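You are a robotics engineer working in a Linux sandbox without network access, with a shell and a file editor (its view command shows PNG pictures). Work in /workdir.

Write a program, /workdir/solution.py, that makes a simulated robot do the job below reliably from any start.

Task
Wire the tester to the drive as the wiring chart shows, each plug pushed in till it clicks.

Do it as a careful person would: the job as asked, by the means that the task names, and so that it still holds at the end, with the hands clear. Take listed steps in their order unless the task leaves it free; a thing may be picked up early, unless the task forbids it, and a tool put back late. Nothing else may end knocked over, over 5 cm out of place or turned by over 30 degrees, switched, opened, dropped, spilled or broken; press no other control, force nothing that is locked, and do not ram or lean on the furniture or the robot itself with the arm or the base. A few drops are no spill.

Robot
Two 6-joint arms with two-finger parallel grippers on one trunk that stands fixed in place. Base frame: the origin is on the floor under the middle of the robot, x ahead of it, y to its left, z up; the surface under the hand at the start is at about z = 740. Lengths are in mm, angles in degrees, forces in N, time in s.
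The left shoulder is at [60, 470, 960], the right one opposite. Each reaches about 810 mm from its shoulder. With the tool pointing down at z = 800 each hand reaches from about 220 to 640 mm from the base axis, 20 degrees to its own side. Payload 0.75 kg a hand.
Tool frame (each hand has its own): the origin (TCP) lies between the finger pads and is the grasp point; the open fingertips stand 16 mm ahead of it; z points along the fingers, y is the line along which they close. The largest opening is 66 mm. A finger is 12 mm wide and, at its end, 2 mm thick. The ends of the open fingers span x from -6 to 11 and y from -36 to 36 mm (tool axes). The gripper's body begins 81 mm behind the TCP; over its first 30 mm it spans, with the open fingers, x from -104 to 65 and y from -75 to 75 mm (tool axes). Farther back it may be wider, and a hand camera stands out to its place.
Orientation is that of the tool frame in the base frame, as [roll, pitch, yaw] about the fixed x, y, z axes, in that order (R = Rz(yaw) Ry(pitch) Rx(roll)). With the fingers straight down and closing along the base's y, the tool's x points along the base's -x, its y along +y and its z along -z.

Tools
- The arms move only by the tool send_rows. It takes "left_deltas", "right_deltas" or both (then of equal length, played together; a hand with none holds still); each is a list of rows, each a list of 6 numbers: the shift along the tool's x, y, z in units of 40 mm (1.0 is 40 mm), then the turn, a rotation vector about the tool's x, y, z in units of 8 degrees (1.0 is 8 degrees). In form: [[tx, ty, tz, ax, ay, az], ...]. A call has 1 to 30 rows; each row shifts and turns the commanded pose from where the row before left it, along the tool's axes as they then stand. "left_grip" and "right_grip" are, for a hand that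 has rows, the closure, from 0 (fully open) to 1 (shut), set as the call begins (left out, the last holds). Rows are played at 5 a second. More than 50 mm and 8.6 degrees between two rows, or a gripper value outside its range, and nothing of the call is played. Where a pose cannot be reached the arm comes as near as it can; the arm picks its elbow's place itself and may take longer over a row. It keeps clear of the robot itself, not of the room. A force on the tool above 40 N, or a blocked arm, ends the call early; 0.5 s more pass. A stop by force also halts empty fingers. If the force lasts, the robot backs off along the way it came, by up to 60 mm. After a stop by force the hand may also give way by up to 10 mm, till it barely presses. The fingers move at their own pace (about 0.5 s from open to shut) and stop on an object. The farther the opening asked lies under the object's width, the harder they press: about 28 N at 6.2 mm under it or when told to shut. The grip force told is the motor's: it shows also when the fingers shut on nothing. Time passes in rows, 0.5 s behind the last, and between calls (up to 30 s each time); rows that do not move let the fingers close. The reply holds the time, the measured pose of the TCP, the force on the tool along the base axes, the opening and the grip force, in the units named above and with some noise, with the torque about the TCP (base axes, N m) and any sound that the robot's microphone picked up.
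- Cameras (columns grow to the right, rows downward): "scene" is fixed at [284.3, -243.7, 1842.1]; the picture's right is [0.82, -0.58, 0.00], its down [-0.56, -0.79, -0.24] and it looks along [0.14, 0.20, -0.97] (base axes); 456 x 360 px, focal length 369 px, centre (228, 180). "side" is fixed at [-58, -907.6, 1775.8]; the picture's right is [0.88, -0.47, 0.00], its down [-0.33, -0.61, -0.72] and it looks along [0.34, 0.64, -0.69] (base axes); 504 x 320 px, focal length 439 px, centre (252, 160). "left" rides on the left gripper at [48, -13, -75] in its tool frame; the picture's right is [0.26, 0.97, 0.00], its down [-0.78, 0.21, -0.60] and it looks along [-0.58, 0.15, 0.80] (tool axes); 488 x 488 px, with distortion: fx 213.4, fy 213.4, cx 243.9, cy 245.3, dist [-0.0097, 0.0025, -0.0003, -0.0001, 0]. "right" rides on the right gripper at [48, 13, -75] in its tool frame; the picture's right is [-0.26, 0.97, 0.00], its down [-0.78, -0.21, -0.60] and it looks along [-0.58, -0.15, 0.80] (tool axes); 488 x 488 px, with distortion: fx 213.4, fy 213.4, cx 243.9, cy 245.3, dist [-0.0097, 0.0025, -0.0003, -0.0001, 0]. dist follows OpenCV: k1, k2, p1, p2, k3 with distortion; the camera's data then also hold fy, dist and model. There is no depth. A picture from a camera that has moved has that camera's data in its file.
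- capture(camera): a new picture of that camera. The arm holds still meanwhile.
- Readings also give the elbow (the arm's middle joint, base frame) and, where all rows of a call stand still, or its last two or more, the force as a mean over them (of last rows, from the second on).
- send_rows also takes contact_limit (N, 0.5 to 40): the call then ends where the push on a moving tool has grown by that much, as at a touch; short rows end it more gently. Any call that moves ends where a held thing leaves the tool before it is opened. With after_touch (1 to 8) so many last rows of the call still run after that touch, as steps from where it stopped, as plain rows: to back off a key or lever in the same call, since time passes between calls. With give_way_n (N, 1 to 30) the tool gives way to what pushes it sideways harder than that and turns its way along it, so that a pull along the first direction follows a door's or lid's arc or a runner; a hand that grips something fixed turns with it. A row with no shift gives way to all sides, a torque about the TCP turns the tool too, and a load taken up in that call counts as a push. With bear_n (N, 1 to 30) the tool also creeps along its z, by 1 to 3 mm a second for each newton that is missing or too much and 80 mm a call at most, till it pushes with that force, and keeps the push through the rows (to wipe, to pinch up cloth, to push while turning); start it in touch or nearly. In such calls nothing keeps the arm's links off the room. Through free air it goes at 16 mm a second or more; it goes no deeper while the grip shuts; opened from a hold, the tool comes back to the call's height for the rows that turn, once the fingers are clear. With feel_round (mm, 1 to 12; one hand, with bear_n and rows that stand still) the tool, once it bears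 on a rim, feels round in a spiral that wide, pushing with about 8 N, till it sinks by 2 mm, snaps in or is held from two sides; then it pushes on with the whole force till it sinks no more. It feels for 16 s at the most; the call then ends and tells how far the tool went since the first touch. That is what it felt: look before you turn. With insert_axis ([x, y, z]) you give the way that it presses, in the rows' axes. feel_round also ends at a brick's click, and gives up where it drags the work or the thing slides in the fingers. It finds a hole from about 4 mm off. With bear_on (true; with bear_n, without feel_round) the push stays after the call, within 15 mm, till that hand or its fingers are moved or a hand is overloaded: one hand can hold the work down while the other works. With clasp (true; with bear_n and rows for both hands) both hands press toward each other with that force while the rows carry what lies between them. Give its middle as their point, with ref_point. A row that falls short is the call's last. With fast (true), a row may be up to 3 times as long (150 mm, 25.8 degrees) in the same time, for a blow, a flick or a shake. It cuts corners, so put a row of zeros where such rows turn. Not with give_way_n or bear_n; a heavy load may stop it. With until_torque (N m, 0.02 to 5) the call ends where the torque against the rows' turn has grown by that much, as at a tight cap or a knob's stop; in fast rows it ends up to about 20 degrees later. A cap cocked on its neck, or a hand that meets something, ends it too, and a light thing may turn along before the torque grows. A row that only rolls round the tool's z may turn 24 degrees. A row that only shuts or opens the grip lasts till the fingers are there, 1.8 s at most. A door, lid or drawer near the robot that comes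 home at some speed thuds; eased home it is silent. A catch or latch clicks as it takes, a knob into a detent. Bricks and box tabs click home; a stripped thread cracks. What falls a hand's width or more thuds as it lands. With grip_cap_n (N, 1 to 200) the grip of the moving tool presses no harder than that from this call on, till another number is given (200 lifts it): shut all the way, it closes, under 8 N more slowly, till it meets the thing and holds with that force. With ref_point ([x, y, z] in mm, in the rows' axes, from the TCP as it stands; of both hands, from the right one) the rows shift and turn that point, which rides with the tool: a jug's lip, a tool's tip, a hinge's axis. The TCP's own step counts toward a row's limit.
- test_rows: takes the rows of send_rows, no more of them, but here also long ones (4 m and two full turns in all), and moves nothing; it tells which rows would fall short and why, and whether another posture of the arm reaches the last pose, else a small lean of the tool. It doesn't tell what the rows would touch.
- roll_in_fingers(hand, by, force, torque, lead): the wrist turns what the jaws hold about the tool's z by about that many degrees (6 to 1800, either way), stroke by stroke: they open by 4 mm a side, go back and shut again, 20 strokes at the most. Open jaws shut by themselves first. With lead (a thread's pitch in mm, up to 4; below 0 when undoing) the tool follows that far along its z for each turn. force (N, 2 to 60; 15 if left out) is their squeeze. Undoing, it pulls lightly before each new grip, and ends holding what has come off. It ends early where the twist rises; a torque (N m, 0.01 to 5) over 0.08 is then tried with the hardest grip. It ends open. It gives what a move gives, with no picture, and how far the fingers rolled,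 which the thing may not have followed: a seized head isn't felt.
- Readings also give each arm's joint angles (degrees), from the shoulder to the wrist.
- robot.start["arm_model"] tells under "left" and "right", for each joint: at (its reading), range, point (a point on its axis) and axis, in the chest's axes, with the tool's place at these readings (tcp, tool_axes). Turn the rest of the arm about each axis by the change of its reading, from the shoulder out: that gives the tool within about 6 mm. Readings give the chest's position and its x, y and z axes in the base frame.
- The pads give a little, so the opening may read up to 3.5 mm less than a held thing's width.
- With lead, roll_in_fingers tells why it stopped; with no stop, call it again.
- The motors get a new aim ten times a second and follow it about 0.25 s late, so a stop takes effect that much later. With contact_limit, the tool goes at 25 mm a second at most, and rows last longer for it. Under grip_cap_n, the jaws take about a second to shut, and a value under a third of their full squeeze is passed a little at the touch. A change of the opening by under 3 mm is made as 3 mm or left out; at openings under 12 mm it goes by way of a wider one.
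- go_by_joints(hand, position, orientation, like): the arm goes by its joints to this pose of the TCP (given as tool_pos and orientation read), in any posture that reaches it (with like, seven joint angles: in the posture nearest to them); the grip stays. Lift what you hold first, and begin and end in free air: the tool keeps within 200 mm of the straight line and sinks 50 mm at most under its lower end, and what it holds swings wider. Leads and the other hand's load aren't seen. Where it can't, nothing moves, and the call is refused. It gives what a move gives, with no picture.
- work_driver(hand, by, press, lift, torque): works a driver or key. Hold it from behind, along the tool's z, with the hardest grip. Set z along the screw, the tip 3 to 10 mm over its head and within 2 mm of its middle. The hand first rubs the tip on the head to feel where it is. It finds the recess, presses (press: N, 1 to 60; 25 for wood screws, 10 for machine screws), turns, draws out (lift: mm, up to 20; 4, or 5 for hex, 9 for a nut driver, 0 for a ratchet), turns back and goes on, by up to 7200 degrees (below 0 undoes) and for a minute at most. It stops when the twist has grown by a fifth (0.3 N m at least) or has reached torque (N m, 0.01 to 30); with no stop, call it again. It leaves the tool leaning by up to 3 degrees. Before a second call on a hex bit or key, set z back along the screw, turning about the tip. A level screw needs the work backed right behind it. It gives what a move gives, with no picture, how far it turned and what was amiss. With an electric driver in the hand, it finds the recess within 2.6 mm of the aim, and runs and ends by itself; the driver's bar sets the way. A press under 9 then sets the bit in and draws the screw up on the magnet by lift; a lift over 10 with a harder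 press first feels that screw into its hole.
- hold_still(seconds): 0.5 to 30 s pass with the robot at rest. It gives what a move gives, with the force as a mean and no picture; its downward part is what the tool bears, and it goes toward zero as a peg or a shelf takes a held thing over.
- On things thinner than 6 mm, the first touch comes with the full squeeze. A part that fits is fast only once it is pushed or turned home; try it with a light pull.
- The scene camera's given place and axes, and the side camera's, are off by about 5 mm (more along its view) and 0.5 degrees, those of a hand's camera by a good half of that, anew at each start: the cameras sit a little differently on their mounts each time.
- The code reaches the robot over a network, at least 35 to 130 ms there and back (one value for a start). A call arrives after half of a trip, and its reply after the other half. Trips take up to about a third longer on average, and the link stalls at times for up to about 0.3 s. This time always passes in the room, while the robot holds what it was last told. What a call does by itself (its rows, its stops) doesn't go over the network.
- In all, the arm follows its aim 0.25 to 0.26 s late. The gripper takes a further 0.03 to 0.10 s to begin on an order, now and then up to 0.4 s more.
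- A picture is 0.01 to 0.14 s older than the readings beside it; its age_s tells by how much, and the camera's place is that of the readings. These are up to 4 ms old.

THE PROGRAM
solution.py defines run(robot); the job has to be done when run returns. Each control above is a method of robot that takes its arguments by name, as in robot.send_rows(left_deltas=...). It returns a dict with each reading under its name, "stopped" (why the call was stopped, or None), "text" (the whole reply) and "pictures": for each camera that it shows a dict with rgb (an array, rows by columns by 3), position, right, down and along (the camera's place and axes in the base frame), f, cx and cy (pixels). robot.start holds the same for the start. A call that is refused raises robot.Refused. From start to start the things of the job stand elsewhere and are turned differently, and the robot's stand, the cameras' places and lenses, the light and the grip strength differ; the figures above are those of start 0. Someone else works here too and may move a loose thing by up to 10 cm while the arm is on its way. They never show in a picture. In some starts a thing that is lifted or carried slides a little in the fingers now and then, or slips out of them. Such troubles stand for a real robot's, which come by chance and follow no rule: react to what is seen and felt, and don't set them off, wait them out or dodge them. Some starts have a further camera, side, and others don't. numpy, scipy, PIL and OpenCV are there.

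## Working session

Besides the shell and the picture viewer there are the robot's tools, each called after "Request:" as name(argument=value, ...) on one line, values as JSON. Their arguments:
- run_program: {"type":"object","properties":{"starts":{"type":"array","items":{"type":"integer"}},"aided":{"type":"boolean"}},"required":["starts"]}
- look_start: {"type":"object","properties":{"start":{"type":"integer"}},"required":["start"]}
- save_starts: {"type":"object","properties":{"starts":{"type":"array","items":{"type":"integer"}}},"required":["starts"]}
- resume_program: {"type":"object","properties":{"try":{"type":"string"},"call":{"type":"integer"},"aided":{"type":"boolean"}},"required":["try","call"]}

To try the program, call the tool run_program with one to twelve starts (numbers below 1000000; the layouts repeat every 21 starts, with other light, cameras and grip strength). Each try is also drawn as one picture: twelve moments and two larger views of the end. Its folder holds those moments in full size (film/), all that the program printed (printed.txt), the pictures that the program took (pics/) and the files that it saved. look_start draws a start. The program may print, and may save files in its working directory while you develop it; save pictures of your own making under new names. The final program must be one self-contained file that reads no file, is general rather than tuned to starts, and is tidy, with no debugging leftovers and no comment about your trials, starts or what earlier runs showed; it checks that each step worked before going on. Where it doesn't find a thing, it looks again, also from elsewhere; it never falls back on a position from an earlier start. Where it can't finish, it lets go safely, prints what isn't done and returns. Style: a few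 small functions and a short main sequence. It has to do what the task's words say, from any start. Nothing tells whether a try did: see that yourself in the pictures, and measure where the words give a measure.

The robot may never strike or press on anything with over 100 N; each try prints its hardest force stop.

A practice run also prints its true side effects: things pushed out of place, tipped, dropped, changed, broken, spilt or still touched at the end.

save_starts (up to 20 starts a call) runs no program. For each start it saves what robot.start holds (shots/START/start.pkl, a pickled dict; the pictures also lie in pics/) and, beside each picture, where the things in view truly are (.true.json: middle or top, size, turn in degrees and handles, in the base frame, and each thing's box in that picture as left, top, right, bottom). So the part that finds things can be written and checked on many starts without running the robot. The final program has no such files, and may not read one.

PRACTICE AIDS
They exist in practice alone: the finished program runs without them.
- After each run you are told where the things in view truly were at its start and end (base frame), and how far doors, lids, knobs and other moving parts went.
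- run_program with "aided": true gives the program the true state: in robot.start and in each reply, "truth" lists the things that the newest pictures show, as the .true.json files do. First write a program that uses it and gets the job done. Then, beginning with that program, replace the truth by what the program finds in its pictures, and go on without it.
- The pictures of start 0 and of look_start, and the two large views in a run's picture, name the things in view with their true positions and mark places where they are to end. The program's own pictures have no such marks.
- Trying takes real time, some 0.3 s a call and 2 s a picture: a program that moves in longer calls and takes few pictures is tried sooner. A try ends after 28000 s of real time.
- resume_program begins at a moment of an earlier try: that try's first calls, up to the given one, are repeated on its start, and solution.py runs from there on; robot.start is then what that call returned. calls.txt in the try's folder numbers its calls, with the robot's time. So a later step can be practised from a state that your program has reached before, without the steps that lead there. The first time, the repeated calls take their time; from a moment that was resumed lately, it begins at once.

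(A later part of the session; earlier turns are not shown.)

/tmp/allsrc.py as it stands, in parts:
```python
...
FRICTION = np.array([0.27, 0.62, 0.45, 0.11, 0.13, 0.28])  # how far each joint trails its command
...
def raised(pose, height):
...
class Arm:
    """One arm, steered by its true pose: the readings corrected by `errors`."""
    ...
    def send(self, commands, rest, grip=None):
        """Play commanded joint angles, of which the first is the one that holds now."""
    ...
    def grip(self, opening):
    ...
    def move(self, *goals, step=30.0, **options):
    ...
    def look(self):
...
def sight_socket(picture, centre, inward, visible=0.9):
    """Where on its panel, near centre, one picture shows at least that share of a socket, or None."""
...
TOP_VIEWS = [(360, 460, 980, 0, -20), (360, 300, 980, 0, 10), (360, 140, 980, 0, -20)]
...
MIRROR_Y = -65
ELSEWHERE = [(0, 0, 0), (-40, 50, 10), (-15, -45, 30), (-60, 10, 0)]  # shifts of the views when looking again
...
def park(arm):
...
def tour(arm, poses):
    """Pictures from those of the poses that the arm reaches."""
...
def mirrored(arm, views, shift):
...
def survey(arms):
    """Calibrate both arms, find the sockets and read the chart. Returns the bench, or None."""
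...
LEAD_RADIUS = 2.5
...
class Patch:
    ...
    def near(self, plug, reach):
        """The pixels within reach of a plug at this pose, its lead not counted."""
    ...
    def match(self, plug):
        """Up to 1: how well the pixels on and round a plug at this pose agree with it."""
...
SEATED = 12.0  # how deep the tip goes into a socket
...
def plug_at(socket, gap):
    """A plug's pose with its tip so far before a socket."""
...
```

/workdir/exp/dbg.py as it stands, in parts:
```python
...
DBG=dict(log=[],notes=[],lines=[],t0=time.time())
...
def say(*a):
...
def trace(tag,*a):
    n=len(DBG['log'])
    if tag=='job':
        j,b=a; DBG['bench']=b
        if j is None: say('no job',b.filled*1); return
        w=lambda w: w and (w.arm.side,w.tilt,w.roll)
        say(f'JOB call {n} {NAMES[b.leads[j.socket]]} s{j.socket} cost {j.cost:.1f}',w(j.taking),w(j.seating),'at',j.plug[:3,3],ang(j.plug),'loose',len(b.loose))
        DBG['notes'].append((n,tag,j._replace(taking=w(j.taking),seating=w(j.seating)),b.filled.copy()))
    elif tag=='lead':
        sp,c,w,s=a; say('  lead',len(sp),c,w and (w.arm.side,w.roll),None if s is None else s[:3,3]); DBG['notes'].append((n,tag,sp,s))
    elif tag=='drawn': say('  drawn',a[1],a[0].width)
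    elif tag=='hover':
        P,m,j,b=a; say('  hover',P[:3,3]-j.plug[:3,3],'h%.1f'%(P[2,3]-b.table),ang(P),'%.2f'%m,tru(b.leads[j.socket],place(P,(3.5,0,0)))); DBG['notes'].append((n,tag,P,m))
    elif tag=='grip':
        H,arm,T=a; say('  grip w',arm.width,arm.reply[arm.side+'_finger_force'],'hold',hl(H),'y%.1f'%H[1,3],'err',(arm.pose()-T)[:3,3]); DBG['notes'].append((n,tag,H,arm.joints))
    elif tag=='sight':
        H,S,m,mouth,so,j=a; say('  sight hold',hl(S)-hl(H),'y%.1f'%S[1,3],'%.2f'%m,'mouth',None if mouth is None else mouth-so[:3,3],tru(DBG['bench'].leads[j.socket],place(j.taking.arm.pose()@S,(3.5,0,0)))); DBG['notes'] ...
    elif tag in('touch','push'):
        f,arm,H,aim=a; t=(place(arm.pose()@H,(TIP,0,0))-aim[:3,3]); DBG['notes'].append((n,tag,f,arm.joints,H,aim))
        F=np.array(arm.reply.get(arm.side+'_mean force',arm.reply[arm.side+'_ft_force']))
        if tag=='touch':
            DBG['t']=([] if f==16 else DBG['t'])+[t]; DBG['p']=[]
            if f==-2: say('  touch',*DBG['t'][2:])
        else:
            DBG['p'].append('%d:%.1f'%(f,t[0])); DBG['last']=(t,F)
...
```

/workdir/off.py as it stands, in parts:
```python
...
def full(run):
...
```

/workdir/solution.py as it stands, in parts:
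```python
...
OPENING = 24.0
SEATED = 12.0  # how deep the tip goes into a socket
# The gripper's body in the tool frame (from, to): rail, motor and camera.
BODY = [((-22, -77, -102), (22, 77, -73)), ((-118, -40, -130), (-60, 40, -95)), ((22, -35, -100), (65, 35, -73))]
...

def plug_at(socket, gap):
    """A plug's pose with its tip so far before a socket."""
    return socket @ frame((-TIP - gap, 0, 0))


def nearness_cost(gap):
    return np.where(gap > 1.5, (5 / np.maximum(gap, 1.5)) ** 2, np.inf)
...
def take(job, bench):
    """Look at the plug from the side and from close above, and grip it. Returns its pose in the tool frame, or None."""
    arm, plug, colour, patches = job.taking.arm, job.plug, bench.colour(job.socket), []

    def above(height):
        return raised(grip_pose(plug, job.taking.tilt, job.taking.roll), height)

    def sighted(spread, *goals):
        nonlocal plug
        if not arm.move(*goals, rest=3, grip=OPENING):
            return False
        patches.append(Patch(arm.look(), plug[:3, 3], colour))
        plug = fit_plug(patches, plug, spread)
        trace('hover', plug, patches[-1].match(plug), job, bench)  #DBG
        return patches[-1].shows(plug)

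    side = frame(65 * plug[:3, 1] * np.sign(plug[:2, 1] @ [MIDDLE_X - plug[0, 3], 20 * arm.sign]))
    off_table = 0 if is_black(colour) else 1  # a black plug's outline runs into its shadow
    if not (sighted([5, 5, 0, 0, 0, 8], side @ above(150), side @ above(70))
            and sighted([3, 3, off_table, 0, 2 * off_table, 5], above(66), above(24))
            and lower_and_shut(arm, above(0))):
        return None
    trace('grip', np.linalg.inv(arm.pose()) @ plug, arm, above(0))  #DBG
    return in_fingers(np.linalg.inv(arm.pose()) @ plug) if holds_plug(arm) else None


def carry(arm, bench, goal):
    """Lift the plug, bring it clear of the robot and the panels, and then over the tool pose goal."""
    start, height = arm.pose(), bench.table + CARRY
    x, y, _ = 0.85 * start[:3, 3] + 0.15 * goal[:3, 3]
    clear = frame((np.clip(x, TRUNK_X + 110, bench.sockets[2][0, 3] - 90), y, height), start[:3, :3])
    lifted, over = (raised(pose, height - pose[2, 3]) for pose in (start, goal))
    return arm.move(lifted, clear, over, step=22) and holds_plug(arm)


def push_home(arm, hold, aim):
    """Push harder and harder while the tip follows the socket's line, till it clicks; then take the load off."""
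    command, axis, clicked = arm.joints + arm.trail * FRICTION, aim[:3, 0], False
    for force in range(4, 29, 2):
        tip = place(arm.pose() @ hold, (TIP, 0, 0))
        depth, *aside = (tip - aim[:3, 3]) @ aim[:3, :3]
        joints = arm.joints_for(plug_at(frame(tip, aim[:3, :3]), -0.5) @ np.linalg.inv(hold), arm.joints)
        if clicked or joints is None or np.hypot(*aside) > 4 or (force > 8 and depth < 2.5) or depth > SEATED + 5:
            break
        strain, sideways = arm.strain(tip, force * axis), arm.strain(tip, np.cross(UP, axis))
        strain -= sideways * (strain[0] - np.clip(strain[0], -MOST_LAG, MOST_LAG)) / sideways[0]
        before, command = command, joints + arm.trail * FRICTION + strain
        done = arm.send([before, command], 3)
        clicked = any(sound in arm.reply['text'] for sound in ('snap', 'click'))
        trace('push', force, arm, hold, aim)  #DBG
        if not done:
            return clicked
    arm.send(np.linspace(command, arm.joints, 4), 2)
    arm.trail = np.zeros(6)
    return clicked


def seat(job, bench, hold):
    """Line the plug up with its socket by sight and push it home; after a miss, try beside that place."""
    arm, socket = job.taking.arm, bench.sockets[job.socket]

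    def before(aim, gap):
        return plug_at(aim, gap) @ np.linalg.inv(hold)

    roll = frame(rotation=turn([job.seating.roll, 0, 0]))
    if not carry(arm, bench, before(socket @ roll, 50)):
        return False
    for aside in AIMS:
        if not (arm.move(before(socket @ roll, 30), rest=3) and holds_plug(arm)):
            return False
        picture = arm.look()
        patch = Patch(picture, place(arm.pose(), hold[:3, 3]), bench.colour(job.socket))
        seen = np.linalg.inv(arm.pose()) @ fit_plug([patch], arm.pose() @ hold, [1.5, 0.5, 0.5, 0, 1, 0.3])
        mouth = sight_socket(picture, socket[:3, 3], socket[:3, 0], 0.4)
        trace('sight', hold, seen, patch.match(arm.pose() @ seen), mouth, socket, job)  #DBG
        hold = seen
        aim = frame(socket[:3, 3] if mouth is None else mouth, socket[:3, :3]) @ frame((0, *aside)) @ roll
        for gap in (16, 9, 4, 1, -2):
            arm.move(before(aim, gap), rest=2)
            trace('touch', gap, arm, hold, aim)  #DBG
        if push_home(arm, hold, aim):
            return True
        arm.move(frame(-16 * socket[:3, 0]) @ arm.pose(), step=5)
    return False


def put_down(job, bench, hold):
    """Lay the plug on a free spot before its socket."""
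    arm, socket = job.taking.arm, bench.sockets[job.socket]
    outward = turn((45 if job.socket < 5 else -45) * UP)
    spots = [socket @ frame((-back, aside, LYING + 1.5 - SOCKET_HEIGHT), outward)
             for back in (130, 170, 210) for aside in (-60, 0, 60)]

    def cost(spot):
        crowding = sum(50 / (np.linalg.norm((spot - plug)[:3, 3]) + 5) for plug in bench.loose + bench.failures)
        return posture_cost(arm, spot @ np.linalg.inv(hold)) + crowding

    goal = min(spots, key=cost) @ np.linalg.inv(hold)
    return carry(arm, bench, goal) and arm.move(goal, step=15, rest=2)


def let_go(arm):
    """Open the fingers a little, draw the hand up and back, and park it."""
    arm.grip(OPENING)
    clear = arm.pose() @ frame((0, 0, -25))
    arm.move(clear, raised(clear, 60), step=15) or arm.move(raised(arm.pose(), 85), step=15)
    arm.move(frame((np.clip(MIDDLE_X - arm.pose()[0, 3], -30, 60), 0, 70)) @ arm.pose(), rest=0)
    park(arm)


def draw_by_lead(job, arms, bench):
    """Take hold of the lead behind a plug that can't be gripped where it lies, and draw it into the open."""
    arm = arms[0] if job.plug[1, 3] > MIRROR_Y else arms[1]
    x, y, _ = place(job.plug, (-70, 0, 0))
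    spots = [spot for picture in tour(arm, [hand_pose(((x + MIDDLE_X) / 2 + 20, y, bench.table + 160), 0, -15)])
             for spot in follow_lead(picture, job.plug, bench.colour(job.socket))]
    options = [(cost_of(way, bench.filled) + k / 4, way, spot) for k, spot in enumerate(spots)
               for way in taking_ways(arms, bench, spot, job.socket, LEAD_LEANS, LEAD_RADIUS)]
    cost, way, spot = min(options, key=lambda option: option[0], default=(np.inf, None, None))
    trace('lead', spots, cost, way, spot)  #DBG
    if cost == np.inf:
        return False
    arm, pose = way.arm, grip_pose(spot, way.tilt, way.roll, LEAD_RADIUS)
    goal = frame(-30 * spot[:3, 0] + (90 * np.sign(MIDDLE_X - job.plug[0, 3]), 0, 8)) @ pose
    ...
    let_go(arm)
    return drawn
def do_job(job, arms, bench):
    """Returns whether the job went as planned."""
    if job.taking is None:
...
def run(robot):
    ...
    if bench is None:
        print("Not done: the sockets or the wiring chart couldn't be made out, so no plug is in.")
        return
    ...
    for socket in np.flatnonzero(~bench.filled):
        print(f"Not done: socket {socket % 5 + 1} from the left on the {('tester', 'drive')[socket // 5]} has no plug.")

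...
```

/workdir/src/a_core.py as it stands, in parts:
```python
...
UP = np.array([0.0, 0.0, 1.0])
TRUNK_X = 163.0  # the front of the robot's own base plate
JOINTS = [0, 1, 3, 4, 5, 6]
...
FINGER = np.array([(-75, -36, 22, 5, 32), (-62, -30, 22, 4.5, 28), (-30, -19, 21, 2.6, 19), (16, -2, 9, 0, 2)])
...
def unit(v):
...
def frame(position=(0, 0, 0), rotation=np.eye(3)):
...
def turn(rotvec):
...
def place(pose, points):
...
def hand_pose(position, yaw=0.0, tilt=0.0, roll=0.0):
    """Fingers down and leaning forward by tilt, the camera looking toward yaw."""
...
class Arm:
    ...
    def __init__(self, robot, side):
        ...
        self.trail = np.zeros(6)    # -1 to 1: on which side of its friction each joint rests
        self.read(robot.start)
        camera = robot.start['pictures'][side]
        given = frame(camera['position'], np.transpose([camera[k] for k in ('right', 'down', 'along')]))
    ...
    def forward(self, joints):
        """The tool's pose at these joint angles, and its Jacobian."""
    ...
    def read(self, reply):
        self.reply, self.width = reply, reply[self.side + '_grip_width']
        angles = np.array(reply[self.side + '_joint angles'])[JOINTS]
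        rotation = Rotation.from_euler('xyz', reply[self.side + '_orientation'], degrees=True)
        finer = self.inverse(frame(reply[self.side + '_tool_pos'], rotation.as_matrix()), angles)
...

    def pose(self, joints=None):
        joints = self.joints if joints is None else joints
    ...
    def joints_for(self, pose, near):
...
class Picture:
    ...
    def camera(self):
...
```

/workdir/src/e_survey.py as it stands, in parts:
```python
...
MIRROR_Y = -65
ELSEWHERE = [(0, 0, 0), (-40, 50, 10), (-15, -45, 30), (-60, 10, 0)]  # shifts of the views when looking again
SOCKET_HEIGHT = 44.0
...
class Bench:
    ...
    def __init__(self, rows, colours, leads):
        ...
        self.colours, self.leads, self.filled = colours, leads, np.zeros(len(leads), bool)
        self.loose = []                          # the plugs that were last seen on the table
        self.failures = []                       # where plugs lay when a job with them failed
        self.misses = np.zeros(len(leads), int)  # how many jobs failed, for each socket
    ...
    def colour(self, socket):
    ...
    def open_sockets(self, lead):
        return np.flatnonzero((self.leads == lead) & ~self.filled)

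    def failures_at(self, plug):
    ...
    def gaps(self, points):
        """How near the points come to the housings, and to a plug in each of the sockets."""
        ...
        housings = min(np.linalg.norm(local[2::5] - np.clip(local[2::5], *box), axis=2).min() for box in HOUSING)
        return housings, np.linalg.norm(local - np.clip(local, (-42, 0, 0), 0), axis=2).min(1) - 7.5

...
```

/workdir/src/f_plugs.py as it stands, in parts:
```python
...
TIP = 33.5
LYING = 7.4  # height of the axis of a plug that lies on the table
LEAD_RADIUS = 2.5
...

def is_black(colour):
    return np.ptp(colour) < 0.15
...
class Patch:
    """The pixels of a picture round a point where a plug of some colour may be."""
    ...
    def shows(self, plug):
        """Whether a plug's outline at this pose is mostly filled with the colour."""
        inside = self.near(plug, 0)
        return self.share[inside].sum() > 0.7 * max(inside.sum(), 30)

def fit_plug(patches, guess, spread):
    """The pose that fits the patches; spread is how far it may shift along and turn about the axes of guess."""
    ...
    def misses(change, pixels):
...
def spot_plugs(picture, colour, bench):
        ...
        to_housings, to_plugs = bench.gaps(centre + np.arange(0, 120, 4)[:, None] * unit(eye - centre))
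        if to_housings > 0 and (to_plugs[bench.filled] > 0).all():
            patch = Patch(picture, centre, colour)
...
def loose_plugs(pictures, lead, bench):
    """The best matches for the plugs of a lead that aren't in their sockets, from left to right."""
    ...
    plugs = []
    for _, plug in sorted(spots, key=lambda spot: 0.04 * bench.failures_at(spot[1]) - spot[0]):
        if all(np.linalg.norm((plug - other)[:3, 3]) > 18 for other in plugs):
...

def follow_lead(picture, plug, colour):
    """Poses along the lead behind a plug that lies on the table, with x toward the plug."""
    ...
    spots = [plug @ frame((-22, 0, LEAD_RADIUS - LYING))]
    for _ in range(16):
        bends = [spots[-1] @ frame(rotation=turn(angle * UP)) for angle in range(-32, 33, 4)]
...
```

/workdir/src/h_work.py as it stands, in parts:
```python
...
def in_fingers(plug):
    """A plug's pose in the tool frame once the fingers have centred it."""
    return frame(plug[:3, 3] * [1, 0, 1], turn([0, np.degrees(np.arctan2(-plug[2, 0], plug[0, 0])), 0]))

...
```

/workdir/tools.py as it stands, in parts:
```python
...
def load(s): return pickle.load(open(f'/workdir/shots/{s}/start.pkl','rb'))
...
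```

```bash
cd /workdir && grep -h -E "^JOB|  grip" runs/021_start*/trace.txt | sed -E "s/JOB call ([0-9]+) //; s/cost [0-9.]+//; s/loose [0-9]+//; s/'//g" | paste -s -d' ' | sed -E 's/(orange|green|black|yellow|purple)/\n\1/g' | grep grip | sed -E 's/ +/ /g' | awk '{print}' | python3 -c "
import sys,re
L=[l.strip() for l in sys.stdin]
def hz(l): return float(re.search(r'hold \[ ?\S+ +(\S+)',l).group(1))
L.sort(key=hz)
import numpy as np
print(np.round([hz(l) for l in L],1))
for l in L[-16:]: print(l[:170])
"
```

```text
[ 9.3  9.3  9.4  9.5  9.6  9.7  9.9 10.  10.2 10.2 10.2 10.2 10.3 10.3
 10.3 10.3 10.5 10.6 10.6 10.8 10.8 10.9 11.  11.  11.2 11.3 11.3 11.3
 11.3 11.4 11.4 11.4 11.6 11.8 11.8 11.8 11.9 12.1 12.2 12.3 12.3 12.5
 12.6 12.7 13.  13.5 13.6 13.6 13.8 13.9 13.9 14.  14.1 14.2 14.3 15.
 15.2 15.2 15.5 15.8 15.8 16.4 16.9 23.5]
black s2 (left, 13, 12) (left, 13, 0) at [235.6 315.4 750.6] [85.6 -0. ] grip w 13.6 22.2 hold [-2.9 13.8 13. ] y4.0 err [ 3.8 -3.4 -0.1]
yellow s3 (right, 28, 12) (right, 28, 0) at [465.4 -51.7 748.2] [-8.6 -0. ] grip w 13.5 32.9 hold [-0.3 13.9 28.4] y-0.7 err [-0.1 0.8 -0.6]
yellow s9 (right, 13, 24) (right, 13, 0) at [ 464.2 -353.7 748.6] [-83.5 -0. ] grip w 13.5 29.8 hold [ 0. 13.9 13.1] y-2.5 err [2.4 0.2 0.7]
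black s2 (left, 13, 24) (left, 13, 0) at [210.7 384.7 749.2] [94.9 -0. ] grip w 13.3 32.9 hold [ 0.2 14. 12.9] y0.0 err [-0. 0.3 -0.2]
green s1 (left, 36, 0) (left, 36, 0) at [377.6 113.9 747.9] [26.6 -0. ] grip w 13.7 33.1 hold [ 0.7 14.1 36.2] y-0.1 err [0.1 0.1 1. ]
yellow s9 (right, 28, 24) (right, 28, -12) at [ 448.5 -203.3 749.2] [-40.7 -0. ] grip w 13.3 32.8 hold [-0.5 14.2 27.5] y-1.5 err [ 2.1 1.2 -1.5]
black s5 (right, 0, -35) None at [ 201.4 -329. 748.6] [-91.7 -0. ] grip w 13.7 30.9 hold [ 0.3 14.3 -0.1] y0.1 err [ 0.1 -0.4 0.4]
green s8 (right, 13, 24) (right, 13, 0) at [ 461.9 -272.7 749.2] [-91.1 -0. ] grip w 13.3 33.5 hold [ 1. 15. 13.3] y-0.5 err [-0. -0.7 1.1]
green s8 (right, 13, 24) (right, 13, 0) at [ 470.9 -417. 748.2] [-90.3 -0. ] grip w 13.3 33.0 hold [-0.6 15.2 12.8] y-1.1 err [0.8 0.8 1.2]
green s1 (left, 13, -24) (left, 13, -12) at [475.3 131.1 748.2] [88.8 -0. ] grip w 13.3 32.9 hold [ 0. 15.2 13. ] y0.9 err [ 0.3 -0.2 1.1]
orange s0 (left, 13, 24) (left, 13, 0) at [252.9 126.8 747.9] [133.8 -0. ] grip w 13.4 32.6 hold [-0.8 15.5 13.1] y-0.7 err [ 0.5 -0.9 1.2]
green s8 (right, 20, 24) (right, 20, -12) at [ 473.5 -408.8 747.9] [-74.8 -0. ] grip w 13.7 33.3 hold [-1.6 15.8 19.9] y-3.2 err [2.2 2.3 1.1]
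black s2 (left, 13, 24) (left, 13, -12) at [214.7 268.7 748.6] [88.3 -0. ] grip w 13.3 29.4 hold [-1.7 15.8 13. ] y0.5 err [ 0.9 -2.1 0.7]
green s1 (left, 13, -24) (left, 13, 0) at [460.6 149. 747.9] [92. -0.] grip w 13.4 32.9 hold [-1.9 16.4 13. ] y1.3 err [ 0.6 -2.3 2. ]
yellow s3 (right, 20, -12) (right, 20, 0) at [413.8 41.6 748.2] [92.3 -0. ] grip w 13.9 32.7 hold [ 3.9 16.9 20.7] y3.5 err [2.3 2.3 5.1]
black s5 (right, 13, 0) (right, 13, 0) at [ 259. -216.6 749.2] [-85.5 -0. ] grip w 0.0 25.8 hold [ 2.6 23.5 13. ] y-1.6 err [ 1.5 0.6 13.3]
```

```bash
cd /workdir && mkdir -p old && cp -r src old/src021 && python3 - <<'E'
def sub(p,*pairs):
    s=open(p).read()
    for a,b in pairs:
        assert s.count(a)==1,(p,a,s.count(a))
        s=s.replace(a,b)
    open(p,'w').write(s)
sub('src/a_core.py',
("        self.read(robot.start)\n","        self.popped = False         # whether a plug was heard to come out of a socket\n        self.read(robot.start)\n"),
("        angles = np.array(reply[self.side + '_joint angles'])[JOINTS]\n","        self.popped |= self.heard('pop')\n        angles = np.array(reply[self.side + '_joint angles'])[JOINTS]\n"),
("    def pose(self, joints=None):","""    def heard(self, *sounds):
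        return any(sound in text for text in self.reply['text'].splitlines() if 'heard' in text for sound in sounds)

    def pose(self, joints=None):"""))
sub('src/e_survey.py',
("ELSEWHERE = [(0, 0, 0), (-40, 50, 10), (-15, -45, 30), (-60, 10, 0)]","ELSEWHERE = [(0, 0, 0), (-60, 50, -50), (-15, -45, 30), (-60, -20, -50)]"),
("        self.loose = []                          # the plugs that were last seen on the table\n",
 "        self.stuck = {}                          # by socket: the plugs that sit in it without being home\n        self.loose = []                          # the plugs that were last seen on the table\n"),
("""        return np.flatnonzero((self.leads == lead) & ~self.filled)
""","""        return np.flatnonzero((self.leads == lead) & ~self.occupied())

    def occupied(self):
        return self.filled | np.isin(range(len(self.leads)), list(self.stuck))
"""),
("(-42, 0, 0)","(-60, 0, 0)"))
sub('src/f_plugs.py',
("LYING = 7.4 ","SEATED = 12.0  # how deep the tip goes into a socket\nLYING = 7.4 "),
("def is_black(colour):",'''def plug_at(socket, gap):
    """A plug's pose with its tip so far before a socket."""
    return socket @ frame((-TIP - gap, 0, 0))


def is_black(colour):'''),
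("> 0.7 * max(inside.sum(), 30)","> 0.62 * max(inside.sum(), 30)"),
("to_plugs[bench.filled]","to_plugs[bench.occupied()]"),
("0.04 * bench.failures_at","0.1 * bench.failures_at"),
("for _ in range(16):","for _ in range(26):"),
("def follow_lead(",'''def check_sockets(pictures, bench, popped):
    """Note the plugs that sit in a socket without being home. Unless one popped, those that clicked count as home."""
    bench.stuck = {}
    for socket, pose in enumerate(bench.sockets):
        home = plug_at(pose, -SEATED)
        above = [p for p in pictures if unit(p.camera()[:3, 3] - home[:3, 3]) @ UP > 0.8 and p.camera()[0, 3] > home[0, 3] - 40]
        patches = [Patch(picture, home[:3, 3], bench.colour(socket)) for picture in above]
        if patches:
            plug = fit_plug(patches, plug_at(pose, 3 - SEATED), [5, 0.7, 0.7, 0, 2, 2])
            there = all(patch.shows(plug) for patch in patches) and np.linalg.norm((plug - home)[1:3, 3]) < 8
            trace('check', socket, home, plug, patches, there, bench)  #DBG
            if popped and not (there and (home - plug)[:3, 3] @ pose[:3, 0] < 3.5):
                bench.filled[socket] = False
            if there and not bench.filled[socket]:
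                bench.stuck[socket] = plug


def follow_lead('''))
E
cat > src/g_plan.py <<'E'


# ---------------------------------------------------------------- planning

# Leans of the hand: its tilt toward the tip of the plug and its roll round the plug.
LEANS = list(itertools.product((0, 6, 13, 20, 28, 36), (0, -12, 12, -24, 24, -36, 36, -45, 45)))
OPENING = 24.0
# The gripper's body in the tool frame (from, to): rail, motor and camera.
BODY = [((-22, -77, -102), (22, 77, -73)), ((-118, -40, -130), (-60, 40, -95)), ((22, -35, -100), (65, 35, -73))]

Way = collections.namedtuple('Way', 'cost arm tilt roll bite to_plugs')
# A job without a seating only moves the plug to a better place; without a taking, it is drawn there by its lead.
Job = collections.namedtuple('Job', 'cost plug socket taking seating')


@functools.cache
def hand_points():
    """Points on the outside of the gripper, in the tool frame."""
    z = np.arange(16, -75, -6)
    front, back, _, outer = (np.interp(z, FINGER[:, 0], column) for column in FINGER.T[1:])
    fingers = [np.c_[x, side * (OPENING / 2 + outer), z] for x in np.linspace(front, back, 4) for side in (-1, 1)]
    body = [list(itertools.product(*np.linspace(low, high, 9).T[:2], (low[2], high[2]))) for low, high in BODY]
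    return np.vstack(fingers + body)


def is_lying(thing, bench):
    return thing[2, 3] < bench.table + SOCKET_HEIGHT - 15


def grip_pose(thing, bench, tilt, roll, radius=LYING):
    """The tool's pose round a plug or a lead, with the fingertips as deep as the table would let them."""
    lean, side = np.radians([tilt, abs(roll) * is_lying(thing, bench)])
    depth = ((radius - (radius + 2.5) * np.sin(side)) / np.cos(side) - 9 * np.sin(lean)) / np.cos(lean)
    return thing @ hand_pose((0, 0, 0), 0, tilt, roll) @ frame((0, 0, min(depth, 6.0) - 16))


def in_fingers(plug):
    """A plug's pose in the tool frame once the fingers have centred it."""
    return frame(plug[:3, 3] * [1, 0, 1], turn([0, np.degrees(np.arctan2(plug[2, 0], -plug[0, 0])) * -1 + 180, 0]))


def bite_of(hold):
    """How far the middle of the pads' end reaches past the axis of what they hold."""
    return -place(np.linalg.inv(hold), (4, 0, 16))[2]


def nearness_cost(gap, wary=5.0):
    return np.where(gap > 1.5, (wary / np.maximum(gap, 1.5)) ** 2, np.inf)


def posture_cost(arm, pose):
    """Grows as the arm, at this pose, nears a joint's limit, a singular posture or the robot's trunk."""
    yaw = np.degrees(np.arctan2(-pose[0, 1], pose[1, 1]))
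    joints = arm.joints_for(pose, arm.zero + [0, 0, 0, 0, -30, arm.sign * yaw])
    if joints is None or joints[4] < 0:
        return np.inf
    as_read, jacobian = arm.forward(joints)
    margin = min((joints - arm.limits[:, 0]).min(), (arm.limits[:, 1] - joints).min())
    ease = np.linalg.svd(jacobian / np.c_[[np.radians(300)] * 3 + [1] * 3], compute_uv=False)[-1]
    if margin < 1 or ease < 0.07:
        return np.inf
    to_trunk = place(as_read, hand_points())[:, 0].min() - TRUNK_X - 2
    return 2 / margin + (0.14 / ease) ** 2 + nearness_cost(to_trunk, 5) + 2 * np.clip(1.5 - to_trunk / 20, 0, 1)


def ways(arm, bench, thing, retreat, radius=LYING):
    """The ways in which an arm can hold a thing at this pose and move by retreat clear of the housings."""
    for tilt, roll in LEANS:
        pose = grip_pose(thing, bench, tilt, roll, radius)
        bite = bite_of(in_fingers(np.linalg.inv(pose) @ thing))
        if bite < radius / 5:
            continue
        to_housings, to_plugs = bench.gaps(np.vstack([place(pose, hand_points()) + shift for shift in retreat]))
        cost = nearness_cost(to_housings) + ((tilt - 13) / 25) ** 2
        if cost < np.inf:
            cost += posture_cost(arm, pose)
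        if cost < np.inf:
            yield Way(cost, arm, tilt, roll, bite, to_plugs)


def taking_ways(arms, bench, thing, socket, radius=LYING):
    """The ways to take a thing up. After failures with this socket, chance has a say in their costs."""
    found = [way for arm in arms for way in ways(arm, bench, thing, np.outer(range(0, 70, 12), UP), radius)]
    chance = bench.dice.uniform(0, min(2 * bench.misses[socket], 6), len(found))
    return [way._replace(cost=way.cost + (way.roll / 15) ** 2 + luck) for way, luck in zip(found, chance)]


@functools.cache
def seating_ways(arm, bench, socket):
    pose = bench.sockets[socket]
    found = ways(arm, bench, plug_at(pose, -SEATED), [0, -20 * pose[:3, 0]])
    return [way._replace(cost=way.cost + (way.roll / 28) ** 2) for way in found]


def cost_of(way, occupied):
    return way.cost + nearness_cost(way.to_plugs[occupied]).sum()


def possible_jobs(plug, socket, takings, bench, occupied):
    """The ways to get a plug on toward a socket while those other sockets are occupied."""
    occupied = occupied & (np.arange(len(occupied)) != socket)
    seatings = [(cost_of(way, occupied), way) for arm in {way.arm for way in takings} for way in seating_ways(arm, bench, socket)]
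    later = 5 + min([cost for cost, _ in seatings] + [5])
    jobs = [Job(0 if bench.failures_at(plug) % 3 == 2 else 25, plug, socket, None, None)] * is_lying(plug, bench)
    for taking in takings:
        cost = cost_of(taking, occupied)
        jobs.append(Job(cost + later, plug, socket, taking, None))
        jobs += [Job(cost + more, plug, socket, taking, way) for more, way in seatings
                 if way.arm is taking.arm and way.tilt == taking.tilt and taking.bite > 2.4]
    return sorted((job for job in jobs if job.cost < np.inf), key=lambda job: job.cost)


def next_job(arms, bench, pictures):
    """Of the plugs in view, the job that is easy and stands least in the way of the others, or None."""
    pairs = [(plug, socket) for socket, plug in bench.stuck.items()]
    for lead in range(len(bench.colours)):
        sockets = bench.open_sockets(lead)
        plugs = loose_plugs(pictures, lead, bench) if len(sockets) else []
        pairs += zip(plugs, sockets) if len(plugs) == len(sockets) else []
    bench.loose = [plug for plug, _ in pairs]
    tasks = [(plug, socket, taking_ways(arms, bench, plug, socket), bench) for plug, socket in pairs]

    def from_sockets(plug):
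        return min(np.linalg.norm((plug - socket)[:3, 3]) for socket in bench.sockets)

    def burden(job):
        occupied = bench.occupied()
        occupied[job.socket] = job.seating is not None
        others = [jobs[0].cost if (jobs := possible_jobs(*task, occupied)) else 25 for task in tasks if task[1] != job.socket]
        return sum(others) + 1.1 * job.cost + from_sockets(job.plug) / 200 + 2 * bench.misses[job.socket]

    candidates = []
    for task in tasks:
        jobs = possible_jobs(*task, bench.occupied())
        candidates += jobs[:1] + [job for job in jobs if job.seating is None and from_sockets(job.plug) < 100][:1]
    return min(candidates, key=burden, default=None)
E
python3 - <<'E'
p='/workdir/src/g_plan.py'; s=open(p).read()
s=s.replace("np.degrees(np.arctan2(plug[2, 0], -plug[0, 0])) * -1 + 180","np.degrees(np.arctan2(-plug[2, 0], plug[0, 0]))")
s=s.replace("] * is_lying(plug, bench)","] * int(is_lying(plug, bench))")
open(p,'w').write(s)
E
cat exp/plan_sim.py; python3 - <<'E'
import pickle
D=pickle.load(open('/workdir/runs/021_start9/log.pkl','rb'))
for n,k,r in D['log']:
    if 'pop' in r['text']: print([l for l in r['text'].split('\n') if 'pop' in l])
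print(D['start'].keys())
E
```

```text
from off import *
SC=pickle.load(open('scene.pkl','rb'))
for s in map(int,sys.argv[1:]):
    arms,pics,D,C=surveyed(SURV[s]); t0=time.time()
    bench=Bench(SC[s]['rows'],SC[s]['cols'],np.array([0,1,2,3,4,2,0,4,1,3]))
    P={}; CO={}
    for f in glob.glob(f'/workdir/shots/{s}/pics/*.true.json'):
        for t in json.load(open(f))['things']:
            if 'lead' in t['name']: CO[names.index(t['name'].split()[0])]=np.array(t['corners'])
            if 'plug' in t['name']: P.setdefault(names.index(t['name'].split()[0]),{})[tuple(t['centre'])]=t['yaw']
    loose={}
    for k,v in P.items():
        loose[k]=[]
        for n,(c,y) in enumerate(sorted(v.items(),key=lambda kv:-kv[0][1])):
            e=min(CO[k],key=lambda e:np.linalg.norm(e-c)); yaw=np.degrees(np.arctan2(c[1]-e[1],c[0]-e[0])); loose[k].append(frame([c[0],c[1],bench.table+LYING],turn(yaw*UP))@frame([-3.5,0,0]))
    G['loose_plugs']=lambda pics,lead,b: loose[lead]
    cache={}; tw=taking_ways
    def ctw(arms,b,plug,so):
        k=plug.tobytes()
        if k not in cache: cache[k]=tw(arms,b,plug,so)
        return cache[k]
    G['taking_ways']=ctw
    o=[]
    while True:
        job=next_job(arms,bench,[])
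        if job is None: break
        bench.filled[job.socket]=True; lead=bench.leads[job.socket]; loose[lead]=[p for p in loose[lead] if p is not job.plug]
        t=job.taking
        o.append(f'TOW{job.socket}' if t is None else f'{t.arm.side[0]}{job.socket}:{job.cost:.1f}({t.tilt},{t.roll},{job.seating.roll if job.seating else "RELAY"})')
    print(s,'%.0fs'%(time.time()-t0),*o)
['heard: pop']
dict_keys(['stopped', 'text', 'time', 'left_tool_pos', 'left_orientation', 'left_ft_force', 'left_ft_torque', 'left_grip_width', 'left_finger_force', 'left_joint angles', 'left_elbow', 'right_tool_pos', 'right_orientation', 'right_ft_force', 'right_ft_torque', 'right_grip_width', 'right_finger_force', 'right_joint angles', 'right_elbow', 'chest position', 'chest axes', 'truth', 'pictures', 'arm_model'])
```

```bash
cd /workdir && sed -i 's/for arm in {way.arm for way in takings} for way/for arm in dict.fromkeys(way.arm for way in takings) for way/' src/g_plan.py && cat > src/h_work.py <<'E'


# ---------------------------------------------------------------- handling

CARRY = 85.0      # how high the hand is over the table when it carries a plug
MIDDLE_X = 340.0  # halfway between the robot and the sockets
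AIMS = [(0, 0), (0, 1.5), (0, -1.5), (0, 3), (0, -3), (2, 0), (-2, 0)]  # left and up of the socket's middle
MOST_LAG = 6.3    # a joint that lags further counts as blocked


def holds_plug(arm):
    return 12.0 < arm.width < 15.2


def lower_and_shut(arm, pose, aside):
    """Lower the open fingers to a pose, a little aside of it if something stops them, and shut them."""
    for shift in (0, 3, -3):
        goal = frame(shift * aside) @ pose
        if all(arm.move(raised(goal, height), rest=2) for height in (10, 3, 0)) and (arm.pose() - goal)[2, 3] < 3:
            return arm.grip(0)
        trace('short', arm, goal)  #DBG
        arm.move(raised(goal, 16))
    return False


def draw_back(arm, socket):
    """Draw the plug straight back from a socket. Returns whether it came."""
    start = arm.pose()
    arm.move(frame(-25 * socket[:3, 0]) @ start, step=6)
    return (start - arm.pose())[:3, 3] @ socket[:3, 0] > 16


def take(job, bench):
    """Look at the plug from the side and from close above, and grip it. Returns its pose in the tool frame, or None."""
    arm, plug, colour, patches = job.taking.arm, job.plug, bench.colour(job.socket), []

    def above(height):
        return raised(grip_pose(plug, bench, job.taking.tilt, job.taking.roll), height)

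    def sighted(spread, *goals):
        nonlocal plug
        if not arm.move(*goals, rest=3, grip=OPENING):
            return False
        patches.append(Patch(arm.look(), plug[:3, 3], colour))
        plug = fit_plug(patches, plug, spread)
        trace('hover', plug, patches[-1].match(plug), job, bench)  #DBG
        return patches[-1].shows(plug)

    aside = plug[:3, 1] * np.sign(plug[:2, 1] @ [MIDDLE_X - plug[0, 3], 20 * arm.sign])
    off_table = 0 if is_black(colour) else 1  # a black plug's outline runs into its shadow
    if not (sighted([5, 5, 0, 0, 0, 8], frame(65 * aside) @ above(150), frame(65 * aside) @ above(70))
            and sighted([3, 3, off_table, 0, 2 * off_table, 5], above(66), above(24))
            and lower_and_shut(arm, above(0), aside)):
        return None
    hold = in_fingers(np.linalg.inv(arm.pose()) @ plug)
    trace('grip', np.linalg.inv(arm.pose()) @ plug, arm, above(0))  #DBG
    free = holds_plug(arm) and (is_lying(plug, bench) or draw_back(arm, bench.sockets[job.socket]))
    return hold if free else None


def carry(arm, bench, goal):
    """Lift the plug, bring it clear of the robot and the panels, and then over the tool pose goal."""
    start, height = arm.pose(), bench.table + CARRY
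    x, y, _ = 0.85 * start[:3, 3] + 0.15 * goal[:3, 3]
    clear = frame((np.clip(x, TRUNK_X + 110, bench.sockets[2][0, 3] - 90), y, height), start[:3, :3])
    lifted, over = (raised(pose, height - pose[2, 3]) for pose in (start, goal))
    return arm.move(lifted, clear, over, step=22) and holds_plug(arm)


def push_home(arm, hold, aim):
    """Push harder and harder while the tip follows the socket's line, till it clicks; then take the load off."""
    command, axis, clicked = arm.joints + arm.trail * FRICTION, aim[:3, 0], False
    for force in range(4, 25, 2):
        tip = place(arm.pose() @ hold, (TIP, 0, 0))
        depth = (tip - aim[:3, 3]) @ axis
        astray = tip - aim[:3, 3] - depth * axis
        joints = arm.joints_for(plug_at(frame(tip, aim[:3, :3]), -0.5) @ np.linalg.inv(hold), arm.joints)
        if clicked or joints is None or np.linalg.norm(astray) > 4 or (force > 8 and depth < 2.5) or depth > SEATED + 2:
            break
        strain = arm.strain(tip, force * axis - 2 * astray * (depth > 2.5))
        sideways = arm.strain(tip, np.cross(UP, axis))
        strain -= sideways * (strain[0] - np.clip(strain[0], -MOST_LAG, MOST_LAG)) / sideways[0]
        before, command = command, joints + arm.trail * FRICTION + strain
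        done = arm.send([before, command], 3)
        clicked = arm.heard('snap', 'click')
        trace('push', force, arm, hold, aim)  #DBG
        if not done:
            return clicked
    arm.send(np.linspace(command, arm.joints, 4), 2)
    arm.trail = np.zeros(6)
    return clicked


def seat(job, bench, hold):
    """Line the plug up with its socket by sight and push it home; after a miss, try beside that place.

    Returns whether it clicked, and the plug's pose in the tool frame; None for that where it can't be carried off.
    """
    arm, socket = job.taking.arm, bench.sockets[job.socket]

    def before(aim, gap):
        return plug_at(aim, gap) @ np.linalg.inv(hold)

    roll = frame(rotation=turn([job.seating.roll, 0, 0]))
    arrived = carry(arm, bench, before(socket @ roll, 50))
    for aside in AIMS:
        if not (arrived and arm.move(before(socket @ roll, 30), rest=3) and holds_plug(arm)):
            break
        picture = arm.look()
        patch = Patch(picture, place(arm.pose(), hold[:3, 3]), bench.colour(job.socket))
        seen = np.linalg.inv(arm.pose()) @ fit_plug([patch], arm.pose() @ hold, [2, 0.5, 0.5, 0, 1, 0.3])
        mouth = sight_socket(picture, socket[:3, 3], socket[:3, 0], 0.4)
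        trace('sight', hold, seen, patch.match(arm.pose() @ seen), mouth, socket, job)  #DBG
        hold = seen
        if bite_of(hold) < 1 or patch.match(arm.pose() @ hold) < 0.6:
            break
        aim = frame(socket[:3, 3] if mouth is None else mouth, socket[:3, :3]) @ frame((0, *aside)) @ roll
        for gap in (16, 9, 4, 1, -2):
            arm.move(before(aim, gap), rest=2)
            trace('touch', gap, arm, hold, aim)  #DBG
        if push_home(arm, hold, aim):
            return True, None
        if not (holds_plug(arm) and draw_back(arm, socket)):
            return False, None
    return False, hold


def put_down(job, bench, hold):
    """Lay the plug on a free spot before its socket."""
    arm, socket = job.taking.arm, bench.sockets[job.socket]
    outward = turn((45 if job.socket < 5 else -45) * UP)
    spots = [socket @ frame((-back, aside, LYING + 1.5 - SOCKET_HEIGHT), outward)
             for back in (130, 170, 210) for aside in (-60, 0, 60)]

    def cost(spot):
        crowding = sum(50 / (np.linalg.norm((spot - plug)[:3, 3]) + 5) for plug in bench.loose + bench.failures)
        return posture_cost(arm, spot @ np.linalg.inv(hold)) + crowding

    goal = min(spots, key=cost) @ np.linalg.inv(hold)
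    return carry(arm, bench, goal) and arm.move(goal, step=15, rest=2)


def let_go(arm):
    """Open the fingers a little, draw the hand up and back, and park it."""
    arm.grip(OPENING)
    clear = arm.pose() @ frame((0, 0, -25))
    arm.move(clear, raised(clear, 60), step=15) or arm.move(raised(arm.pose(), 85), step=15)
    arm.move(frame((np.clip(MIDDLE_X - arm.pose()[0, 3], -30, 60), 0, 70)) @ arm.pose(), rest=0)
    park(arm)


def lead_behind(job, arms, bench):
    """Look at a plug from close by. Returns poses along its lead; none if the plug isn't there."""
    arm, colour = arms[0] if job.plug[1, 3] > MIRROR_Y else arms[1], bench.colour(job.socket)
    x, y, _ = place(job.plug, (-70, 0, 0))
    for picture in tour(arm, [hand_pose(((x + MIDDLE_X) / 2 + 20, y, bench.table + 160), 0, -15)]):
        patch = Patch(picture, job.plug[:3, 3], colour)
        plug = fit_plug([patch], job.plug, [4, 4, 0, 0, 0, 8])
        if patch.shows(plug) and patch.match(plug) > 0.55:
            return follow_lead(picture, plug, colour)
    return []


def draw_by_lead(job, arms, bench):
    """Take hold of the lead behind a plug that can't be gripped where it lies, and draw it into the open."""
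    options = [(cost_of(way, bench.occupied()) + k / 3, way, spot) for k, spot in enumerate(lead_behind(job, arms, bench))
               for way in taking_ways(arms, bench, spot, job.socket, LEAD_RADIUS)]
    cost, way, spot = min(options, key=lambda option: option[0], default=(np.inf, None, None))
    trace('lead', options, cost, way, spot)  #DBG
    if cost == np.inf:
        return False
    arm, pose = way.arm, grip_pose(spot, bench, way.tilt, way.roll, LEAD_RADIUS)
    goal = frame(-50 * spot[:3, 0] + (100 if job.plug[0, 3] < MIDDLE_X else -60, 0, 0)) @ pose
    drawn = (arm.move(raised(pose, 150), raised(pose, 24), grip=OPENING) and lower_and_shut(arm, pose, spot[:3, 1])
             and 1.5 < arm.width < 6 and arm.move(raised(pose, 35), raised(goal, 35), raised(goal, 8), step=12))
    trace('drawn', arm, drawn)  #DBG
    let_go(arm)
    return drawn


def do_job(job, arms, bench):
    """Returns whether the job went as planned."""
    if job.taking is None:
        return draw_by_lead(job, arms, bench)
    arm, hold, seated = job.taking.arm, take(job, bench), False
    if hold is not None and job.seating is not None and bite_of(hold) > 1.2:
        seated, hold = seat(job, bench, hold)
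    moved = hold is not None and holds_plug(arm) and put_down(job, bench, hold)
    let_go(arm)
    bench.filled[job.socket] = seated
    return seated if job.seating else moved


# ---------------------------------------------------------------- main sequence

def look_round(arm, bench, shift):
    """Pictures of this arm's half of the table, and of its row of sockets from above."""
    row = bench.sockets[1:5:2] if arm.sign > 0 else bench.sockets[8:5:-2]
    return tour(arm, mirrored(arm, TOP_VIEWS, shift) + [hand_pose(place(socket, (20, 0, 125))) for socket in row[::-1]])


def run(robot):
    arms = [Arm(robot, 'left'), Arm(robot, 'right')]
    bench = survey(arms)
    if bench is None:
        print("Not done: the sockets or the wiring chart couldn't be made out, so no plug is in.")
        return
    for shift in ELSEWHERE * 9:
        pictures = [picture for arm in arms for picture in look_round(arm, bench, shift)]
        check_sockets(pictures, bench, any(arm.popped for arm in arms))
        if bench.filled.all():
            break
        job = next_job(arms, bench, pictures)
        trace('job', job, bench)  #DBG
        if job is not None and not do_job(job, arms, bench):
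            bench.failures.append(job.plug)
            bench.misses[job.socket] += 1
    for socket in np.flatnonzero(~bench.filled):
        print(f"Not done: socket {socket % 5 + 1} from the left on the {('tester', 'drive')[socket // 5]} has no plug.")
E
python3 - <<'E'
p='/workdir/exp/plan_sim.py'; s=open(p).read()
s=s.replace("        bench.filled[job.socket]=True; lead=bench.leads[job.socket]; loose[lead]=[p for p in loose[lead] if p is not job.plug]\n",
"""        lead=bench.leads[job.socket]
        if job.seating: bench.filled[job.socket]=True; loose[lead]=[p for p in loose[lead] if p is not job.plug]
        else: loose[lead]=[bench.sockets[job.socket]@frame((-170,0,LYING-44),turn((45 if job.socket<5 else -45)*UP)) if p is job.plug else p for p in loose[lead]]
        if len(o)>20: break
""").replace("frame([-3.5,0,0])","frame([-5.2,0,0])")
s=s.replace("""f'{t.arm.side[0]}{job.socket}:{job.cost:.1f}({t.tilt},{t.roll},{job.seating.roll if job.seating else "RELAY"})')""","""f'{t.arm.side[0]}{job.socket}:{job.cost:.0f}({t.tilt},{t.roll},{job.seating.roll if job.seating else "RELAY"})')""")
open(p,'w').write(s)
E
export OMP_NUM_THREADS=1; ./py exp/plan_sim.py 0 1 2 3 4 5 > /tmp/o1 2>&1 & ./py exp/plan_sim.py 6 7 8 9 10 > /tmp/o2 2>&1; wait; cat /tmp/o1 /tmp/o2
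```

```text
0 4s r9:1(13,0,0) r8:1(13,0,0) l1:3(6,-12,0) l0:1(13,0,0) l3:2(20,-12,0) l4:1(20,0,-12) r6:1(13,0,0) r7:1(13,0,0) r5:3(13,-24,0) l2:3(13,12,0)
1 4s r8:4(13,24,0) r9:1(13,0,0) r7:1(13,0,0) r6:1(13,0,0) l4:4(28,0,-36) r3:1(20,0,0) l0:4(13,-24,0) l1:1(13,0,-12) r5:3(13,-12,0) l2:7(13,24,-12)
2 4s l4:1(13,0,0) l1:3(13,-24,0) r6:4(13,24,0) r9:1(13,0,0) r8:2(13,12,0) l3:1(20,0,0) l0:1(13,0,0) r7:1(13,0,0) r5:1(20,0,0) l2:1(20,0,0)
3 4s r8:3(13,12,0) l3:2(13,0,-12) l1:1(13,0,0) l0:1(13,0,0) r7:1(13,0,0) r4:2(20,0,12) r9:7(0,12,RELAY) r9:1(13,0,0) l2:1(20,0,0) r6:1(13,0,0) r5:3(20,-12,0)
4 5s r9:1(13,0,0) r8:5(13,24,0) l0:1(13,0,0) r7:1(13,0,0) r6:1(13,0,0) l1:2(13,0,-12) l4:4(28,0,-36) l3:2(20,0,-24) l2:2(20,0,-12) r5:7(13,-24,0)
5 5s r8:4(13,24,0) r9:1(13,0,0) r7:1(13,0,0) l1:4(13,-24,-12) l0:1(13,0,0) r6:1(13,0,0) r5:1(13,0,0) l4:3(28,0,-24) l3:2(20,0,-24) l2:1(20,0,-12)
6 5s r9:3(13,12,0) r8:1(13,0,0) r4:1(20,0,0) l1:1(13,0,0) l3:1(20,0,-12) r7:1(13,0,0) r6:1(13,0,0) l0:1(13,0,0) l2:8(13,24,-12) r5:13(0,-36,RELAY) r5:1(13,0,0)
7 4s r9:1(13,0,0) r8:3(13,12,0) r7:1(13,0,0) l1:2(20,-12,0) r6:1(13,0,0) l0:1(13,0,0) r5:1(13,0,0) l4:2(20,0,-24) l3:1(20,0,-12) l2:2(20,0,0)
8 5s r9:1(13,0,0) l1:3(13,-12,-12) l0:1(13,0,-12) r8:1(13,0,0) r7:1(13,0,0) l3:2(20,0,-24) r4:3(28,-12,0) r6:1(20,0,0) r5:5(13,-24,0) l2:14(0,36,RELAY) r2:1(13,0,12)
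9 4s l4:1(13,-12,0) l1:1(13,0,0) r6:1(13,0,0) l3:1(13,0,0) l0:1(13,0,0) r5:1(13,-12,0) l2:7(13,24,0) r9:9(20,24,RELAY) r8:4(13,24,0) r7:1(13,0,0) r9:1(13,0,0)
10 5s r8:4(13,24,0) r9:1(13,0,0) l3:1(20,0,0) l0:1(13,0,0) l1:1(13,0,0) r6:1(13,0,0) r7:1(13,0,0) r5:2(13,-12,0) l2:2(13,12,0) l4:13(0,36,RELAY) r4:1(13,0,12)
```

```bash
cd /workdir && python3 - <<'E'
def sub(p,*pairs):
    s=open(p).read()
    for a,b in pairs:
        assert s.count(a)==1,(p,a,s.count(a))
        s=s.replace(a,b)
    open(p,'w').write(s)
sub('src/h_work.py',
("""    row = bench.sockets[1:5:2] if arm.sign > 0 else bench.sockets[8:5:-2]
    return tour(arm, mirrored(arm, TOP_VIEWS, shift) + [hand_pose(place(socket, (20, 0, 125))) for socket in row[::-1]])
""","""    over_sockets = [hand_pose(place(bench.sockets[k], (20, 0, 125))) for k in ((3, 1) if arm.sign > 0 else (6, 8))]
    return tour(arm, mirrored(arm, TOP_VIEWS, shift) + over_sockets)
"""))
sub('exp/dbg.py',
("""        sp,c,w,s=a; say('  lead',len(sp),c,w and (w.arm.side,w.roll),None if s is None else s[:3,3]); DBG['notes'].append((n,tag,sp,s))
""","""        sp,c,w,s=a; say('  lead',len(sp),c,w and (w.arm.side,w.roll),None if s is None else s[:3,3]); DBG['notes'].append((n,tag,s))
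    elif tag=='short': say('  short',(a[0].pose()-a[1])[:3,3])
    elif tag=='check':
        s,home,P,ps,there,b=a; d=(P-home)[:3,3]
        DBG['notes'].append((n,tag,s,bool(b.filled[s]),there,d,[p.match(P) for p in ps],[p.share[p.near(P,0)].mean() if p.near(P,0).any() else 0 for p in ps]))
        if there!=b.filled[s] or (there and abs(d[0])>2.5): say('  check',s,'filled',b.filled[s],'there',there,d,np.round([p.match(P) for p in ps],2).tolist())
"""),
("w.arm.side,w.tilt,w.roll)","w.arm.side,w.tilt,w.roll)"))
E
cat > /tmp/a.py <<'E'
from off import *
X={}
for s in range(21):
    for f in glob.glob(f'/workdir/shots/{s}/pics/*.true.json'):
        for t in json.load(open(f))['things']:
            if 'plug' not in t['name'] and 'lead' not in t['name'] and 'centre' in t: X.setdefault(t['name'],{})[s]=t['centre']+t.get('size',[0,0,0])
for k,v in X.items():
    v=np.array(list(v.values())); print(k,len(v),v.min(0),v.max(0))
arms,pics,D,b=full('021_start9')
for n in D['notes']:
    if n[1]=='grip' and n[2][2,3]>20:
        a=arms[1]; print(place(a.forward(n[3])[0],hand_points())[:,0].min(), a.pose(n[3])[:3,3],a.forward(n[3])[0][:3,3])
E
./py /tmp/a.py; grep -n -B3 -A2 "hold \[ 2.6 23.5" runs/021_start*/trace.txt | cut -c1-220
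```

```text
wiring chart 1 [764.  14. 913. 420. 188. 345.] [764.  14. 913. 420. 188. 345.]
174.5037077968216 [ 258.17 -212.89  772.75] [ 258.9 -201.8  771. ]
runs/021_start9/trace.txt-37-JOB call 302 black s5 cost 1.0 ('right', 13, 0) ('right', 13, 0) at [ 259.  -216.6  749.2] [-85.5  -0. ] loose 5
runs/021_start9/trace.txt-38-  hover [-0.5  1.5  0. ] h7.4 [-85.5  -0. ] 0.77 true-est [ 3.2  0.6 -2.2] tilt 90
runs/021_start9/trace.txt-39-  hover [-2.1  0.8  0. ] h7.4 [-85.3  -0. ] 0.91 true-est [ 4.8  1.3 -2.2] tilt 90
runs/021_start9/trace.txt:40:  grip w 0.0 25.8 hold [ 2.6 23.5 13. ] y-1.6 err [ 1.5  0.6 13.3]
runs/021_start9/trace.txt-41-JOB call 326 black s2 cost 3.6 ('left', 13, 24) ('left', 13, 0) at [210.7 384.7 749.2] [94.9 -0. ] loose 5
runs/021_start9/trace.txt-42-  hover [ 2.9 -1.4  0. ] h7.4 [92.4 -0. ] 0.58 true-est [-8.5  7.3 -1.2] tilt 90
```

```bash
cd /workdir && ./build
```

```text
1169 solution.py
```

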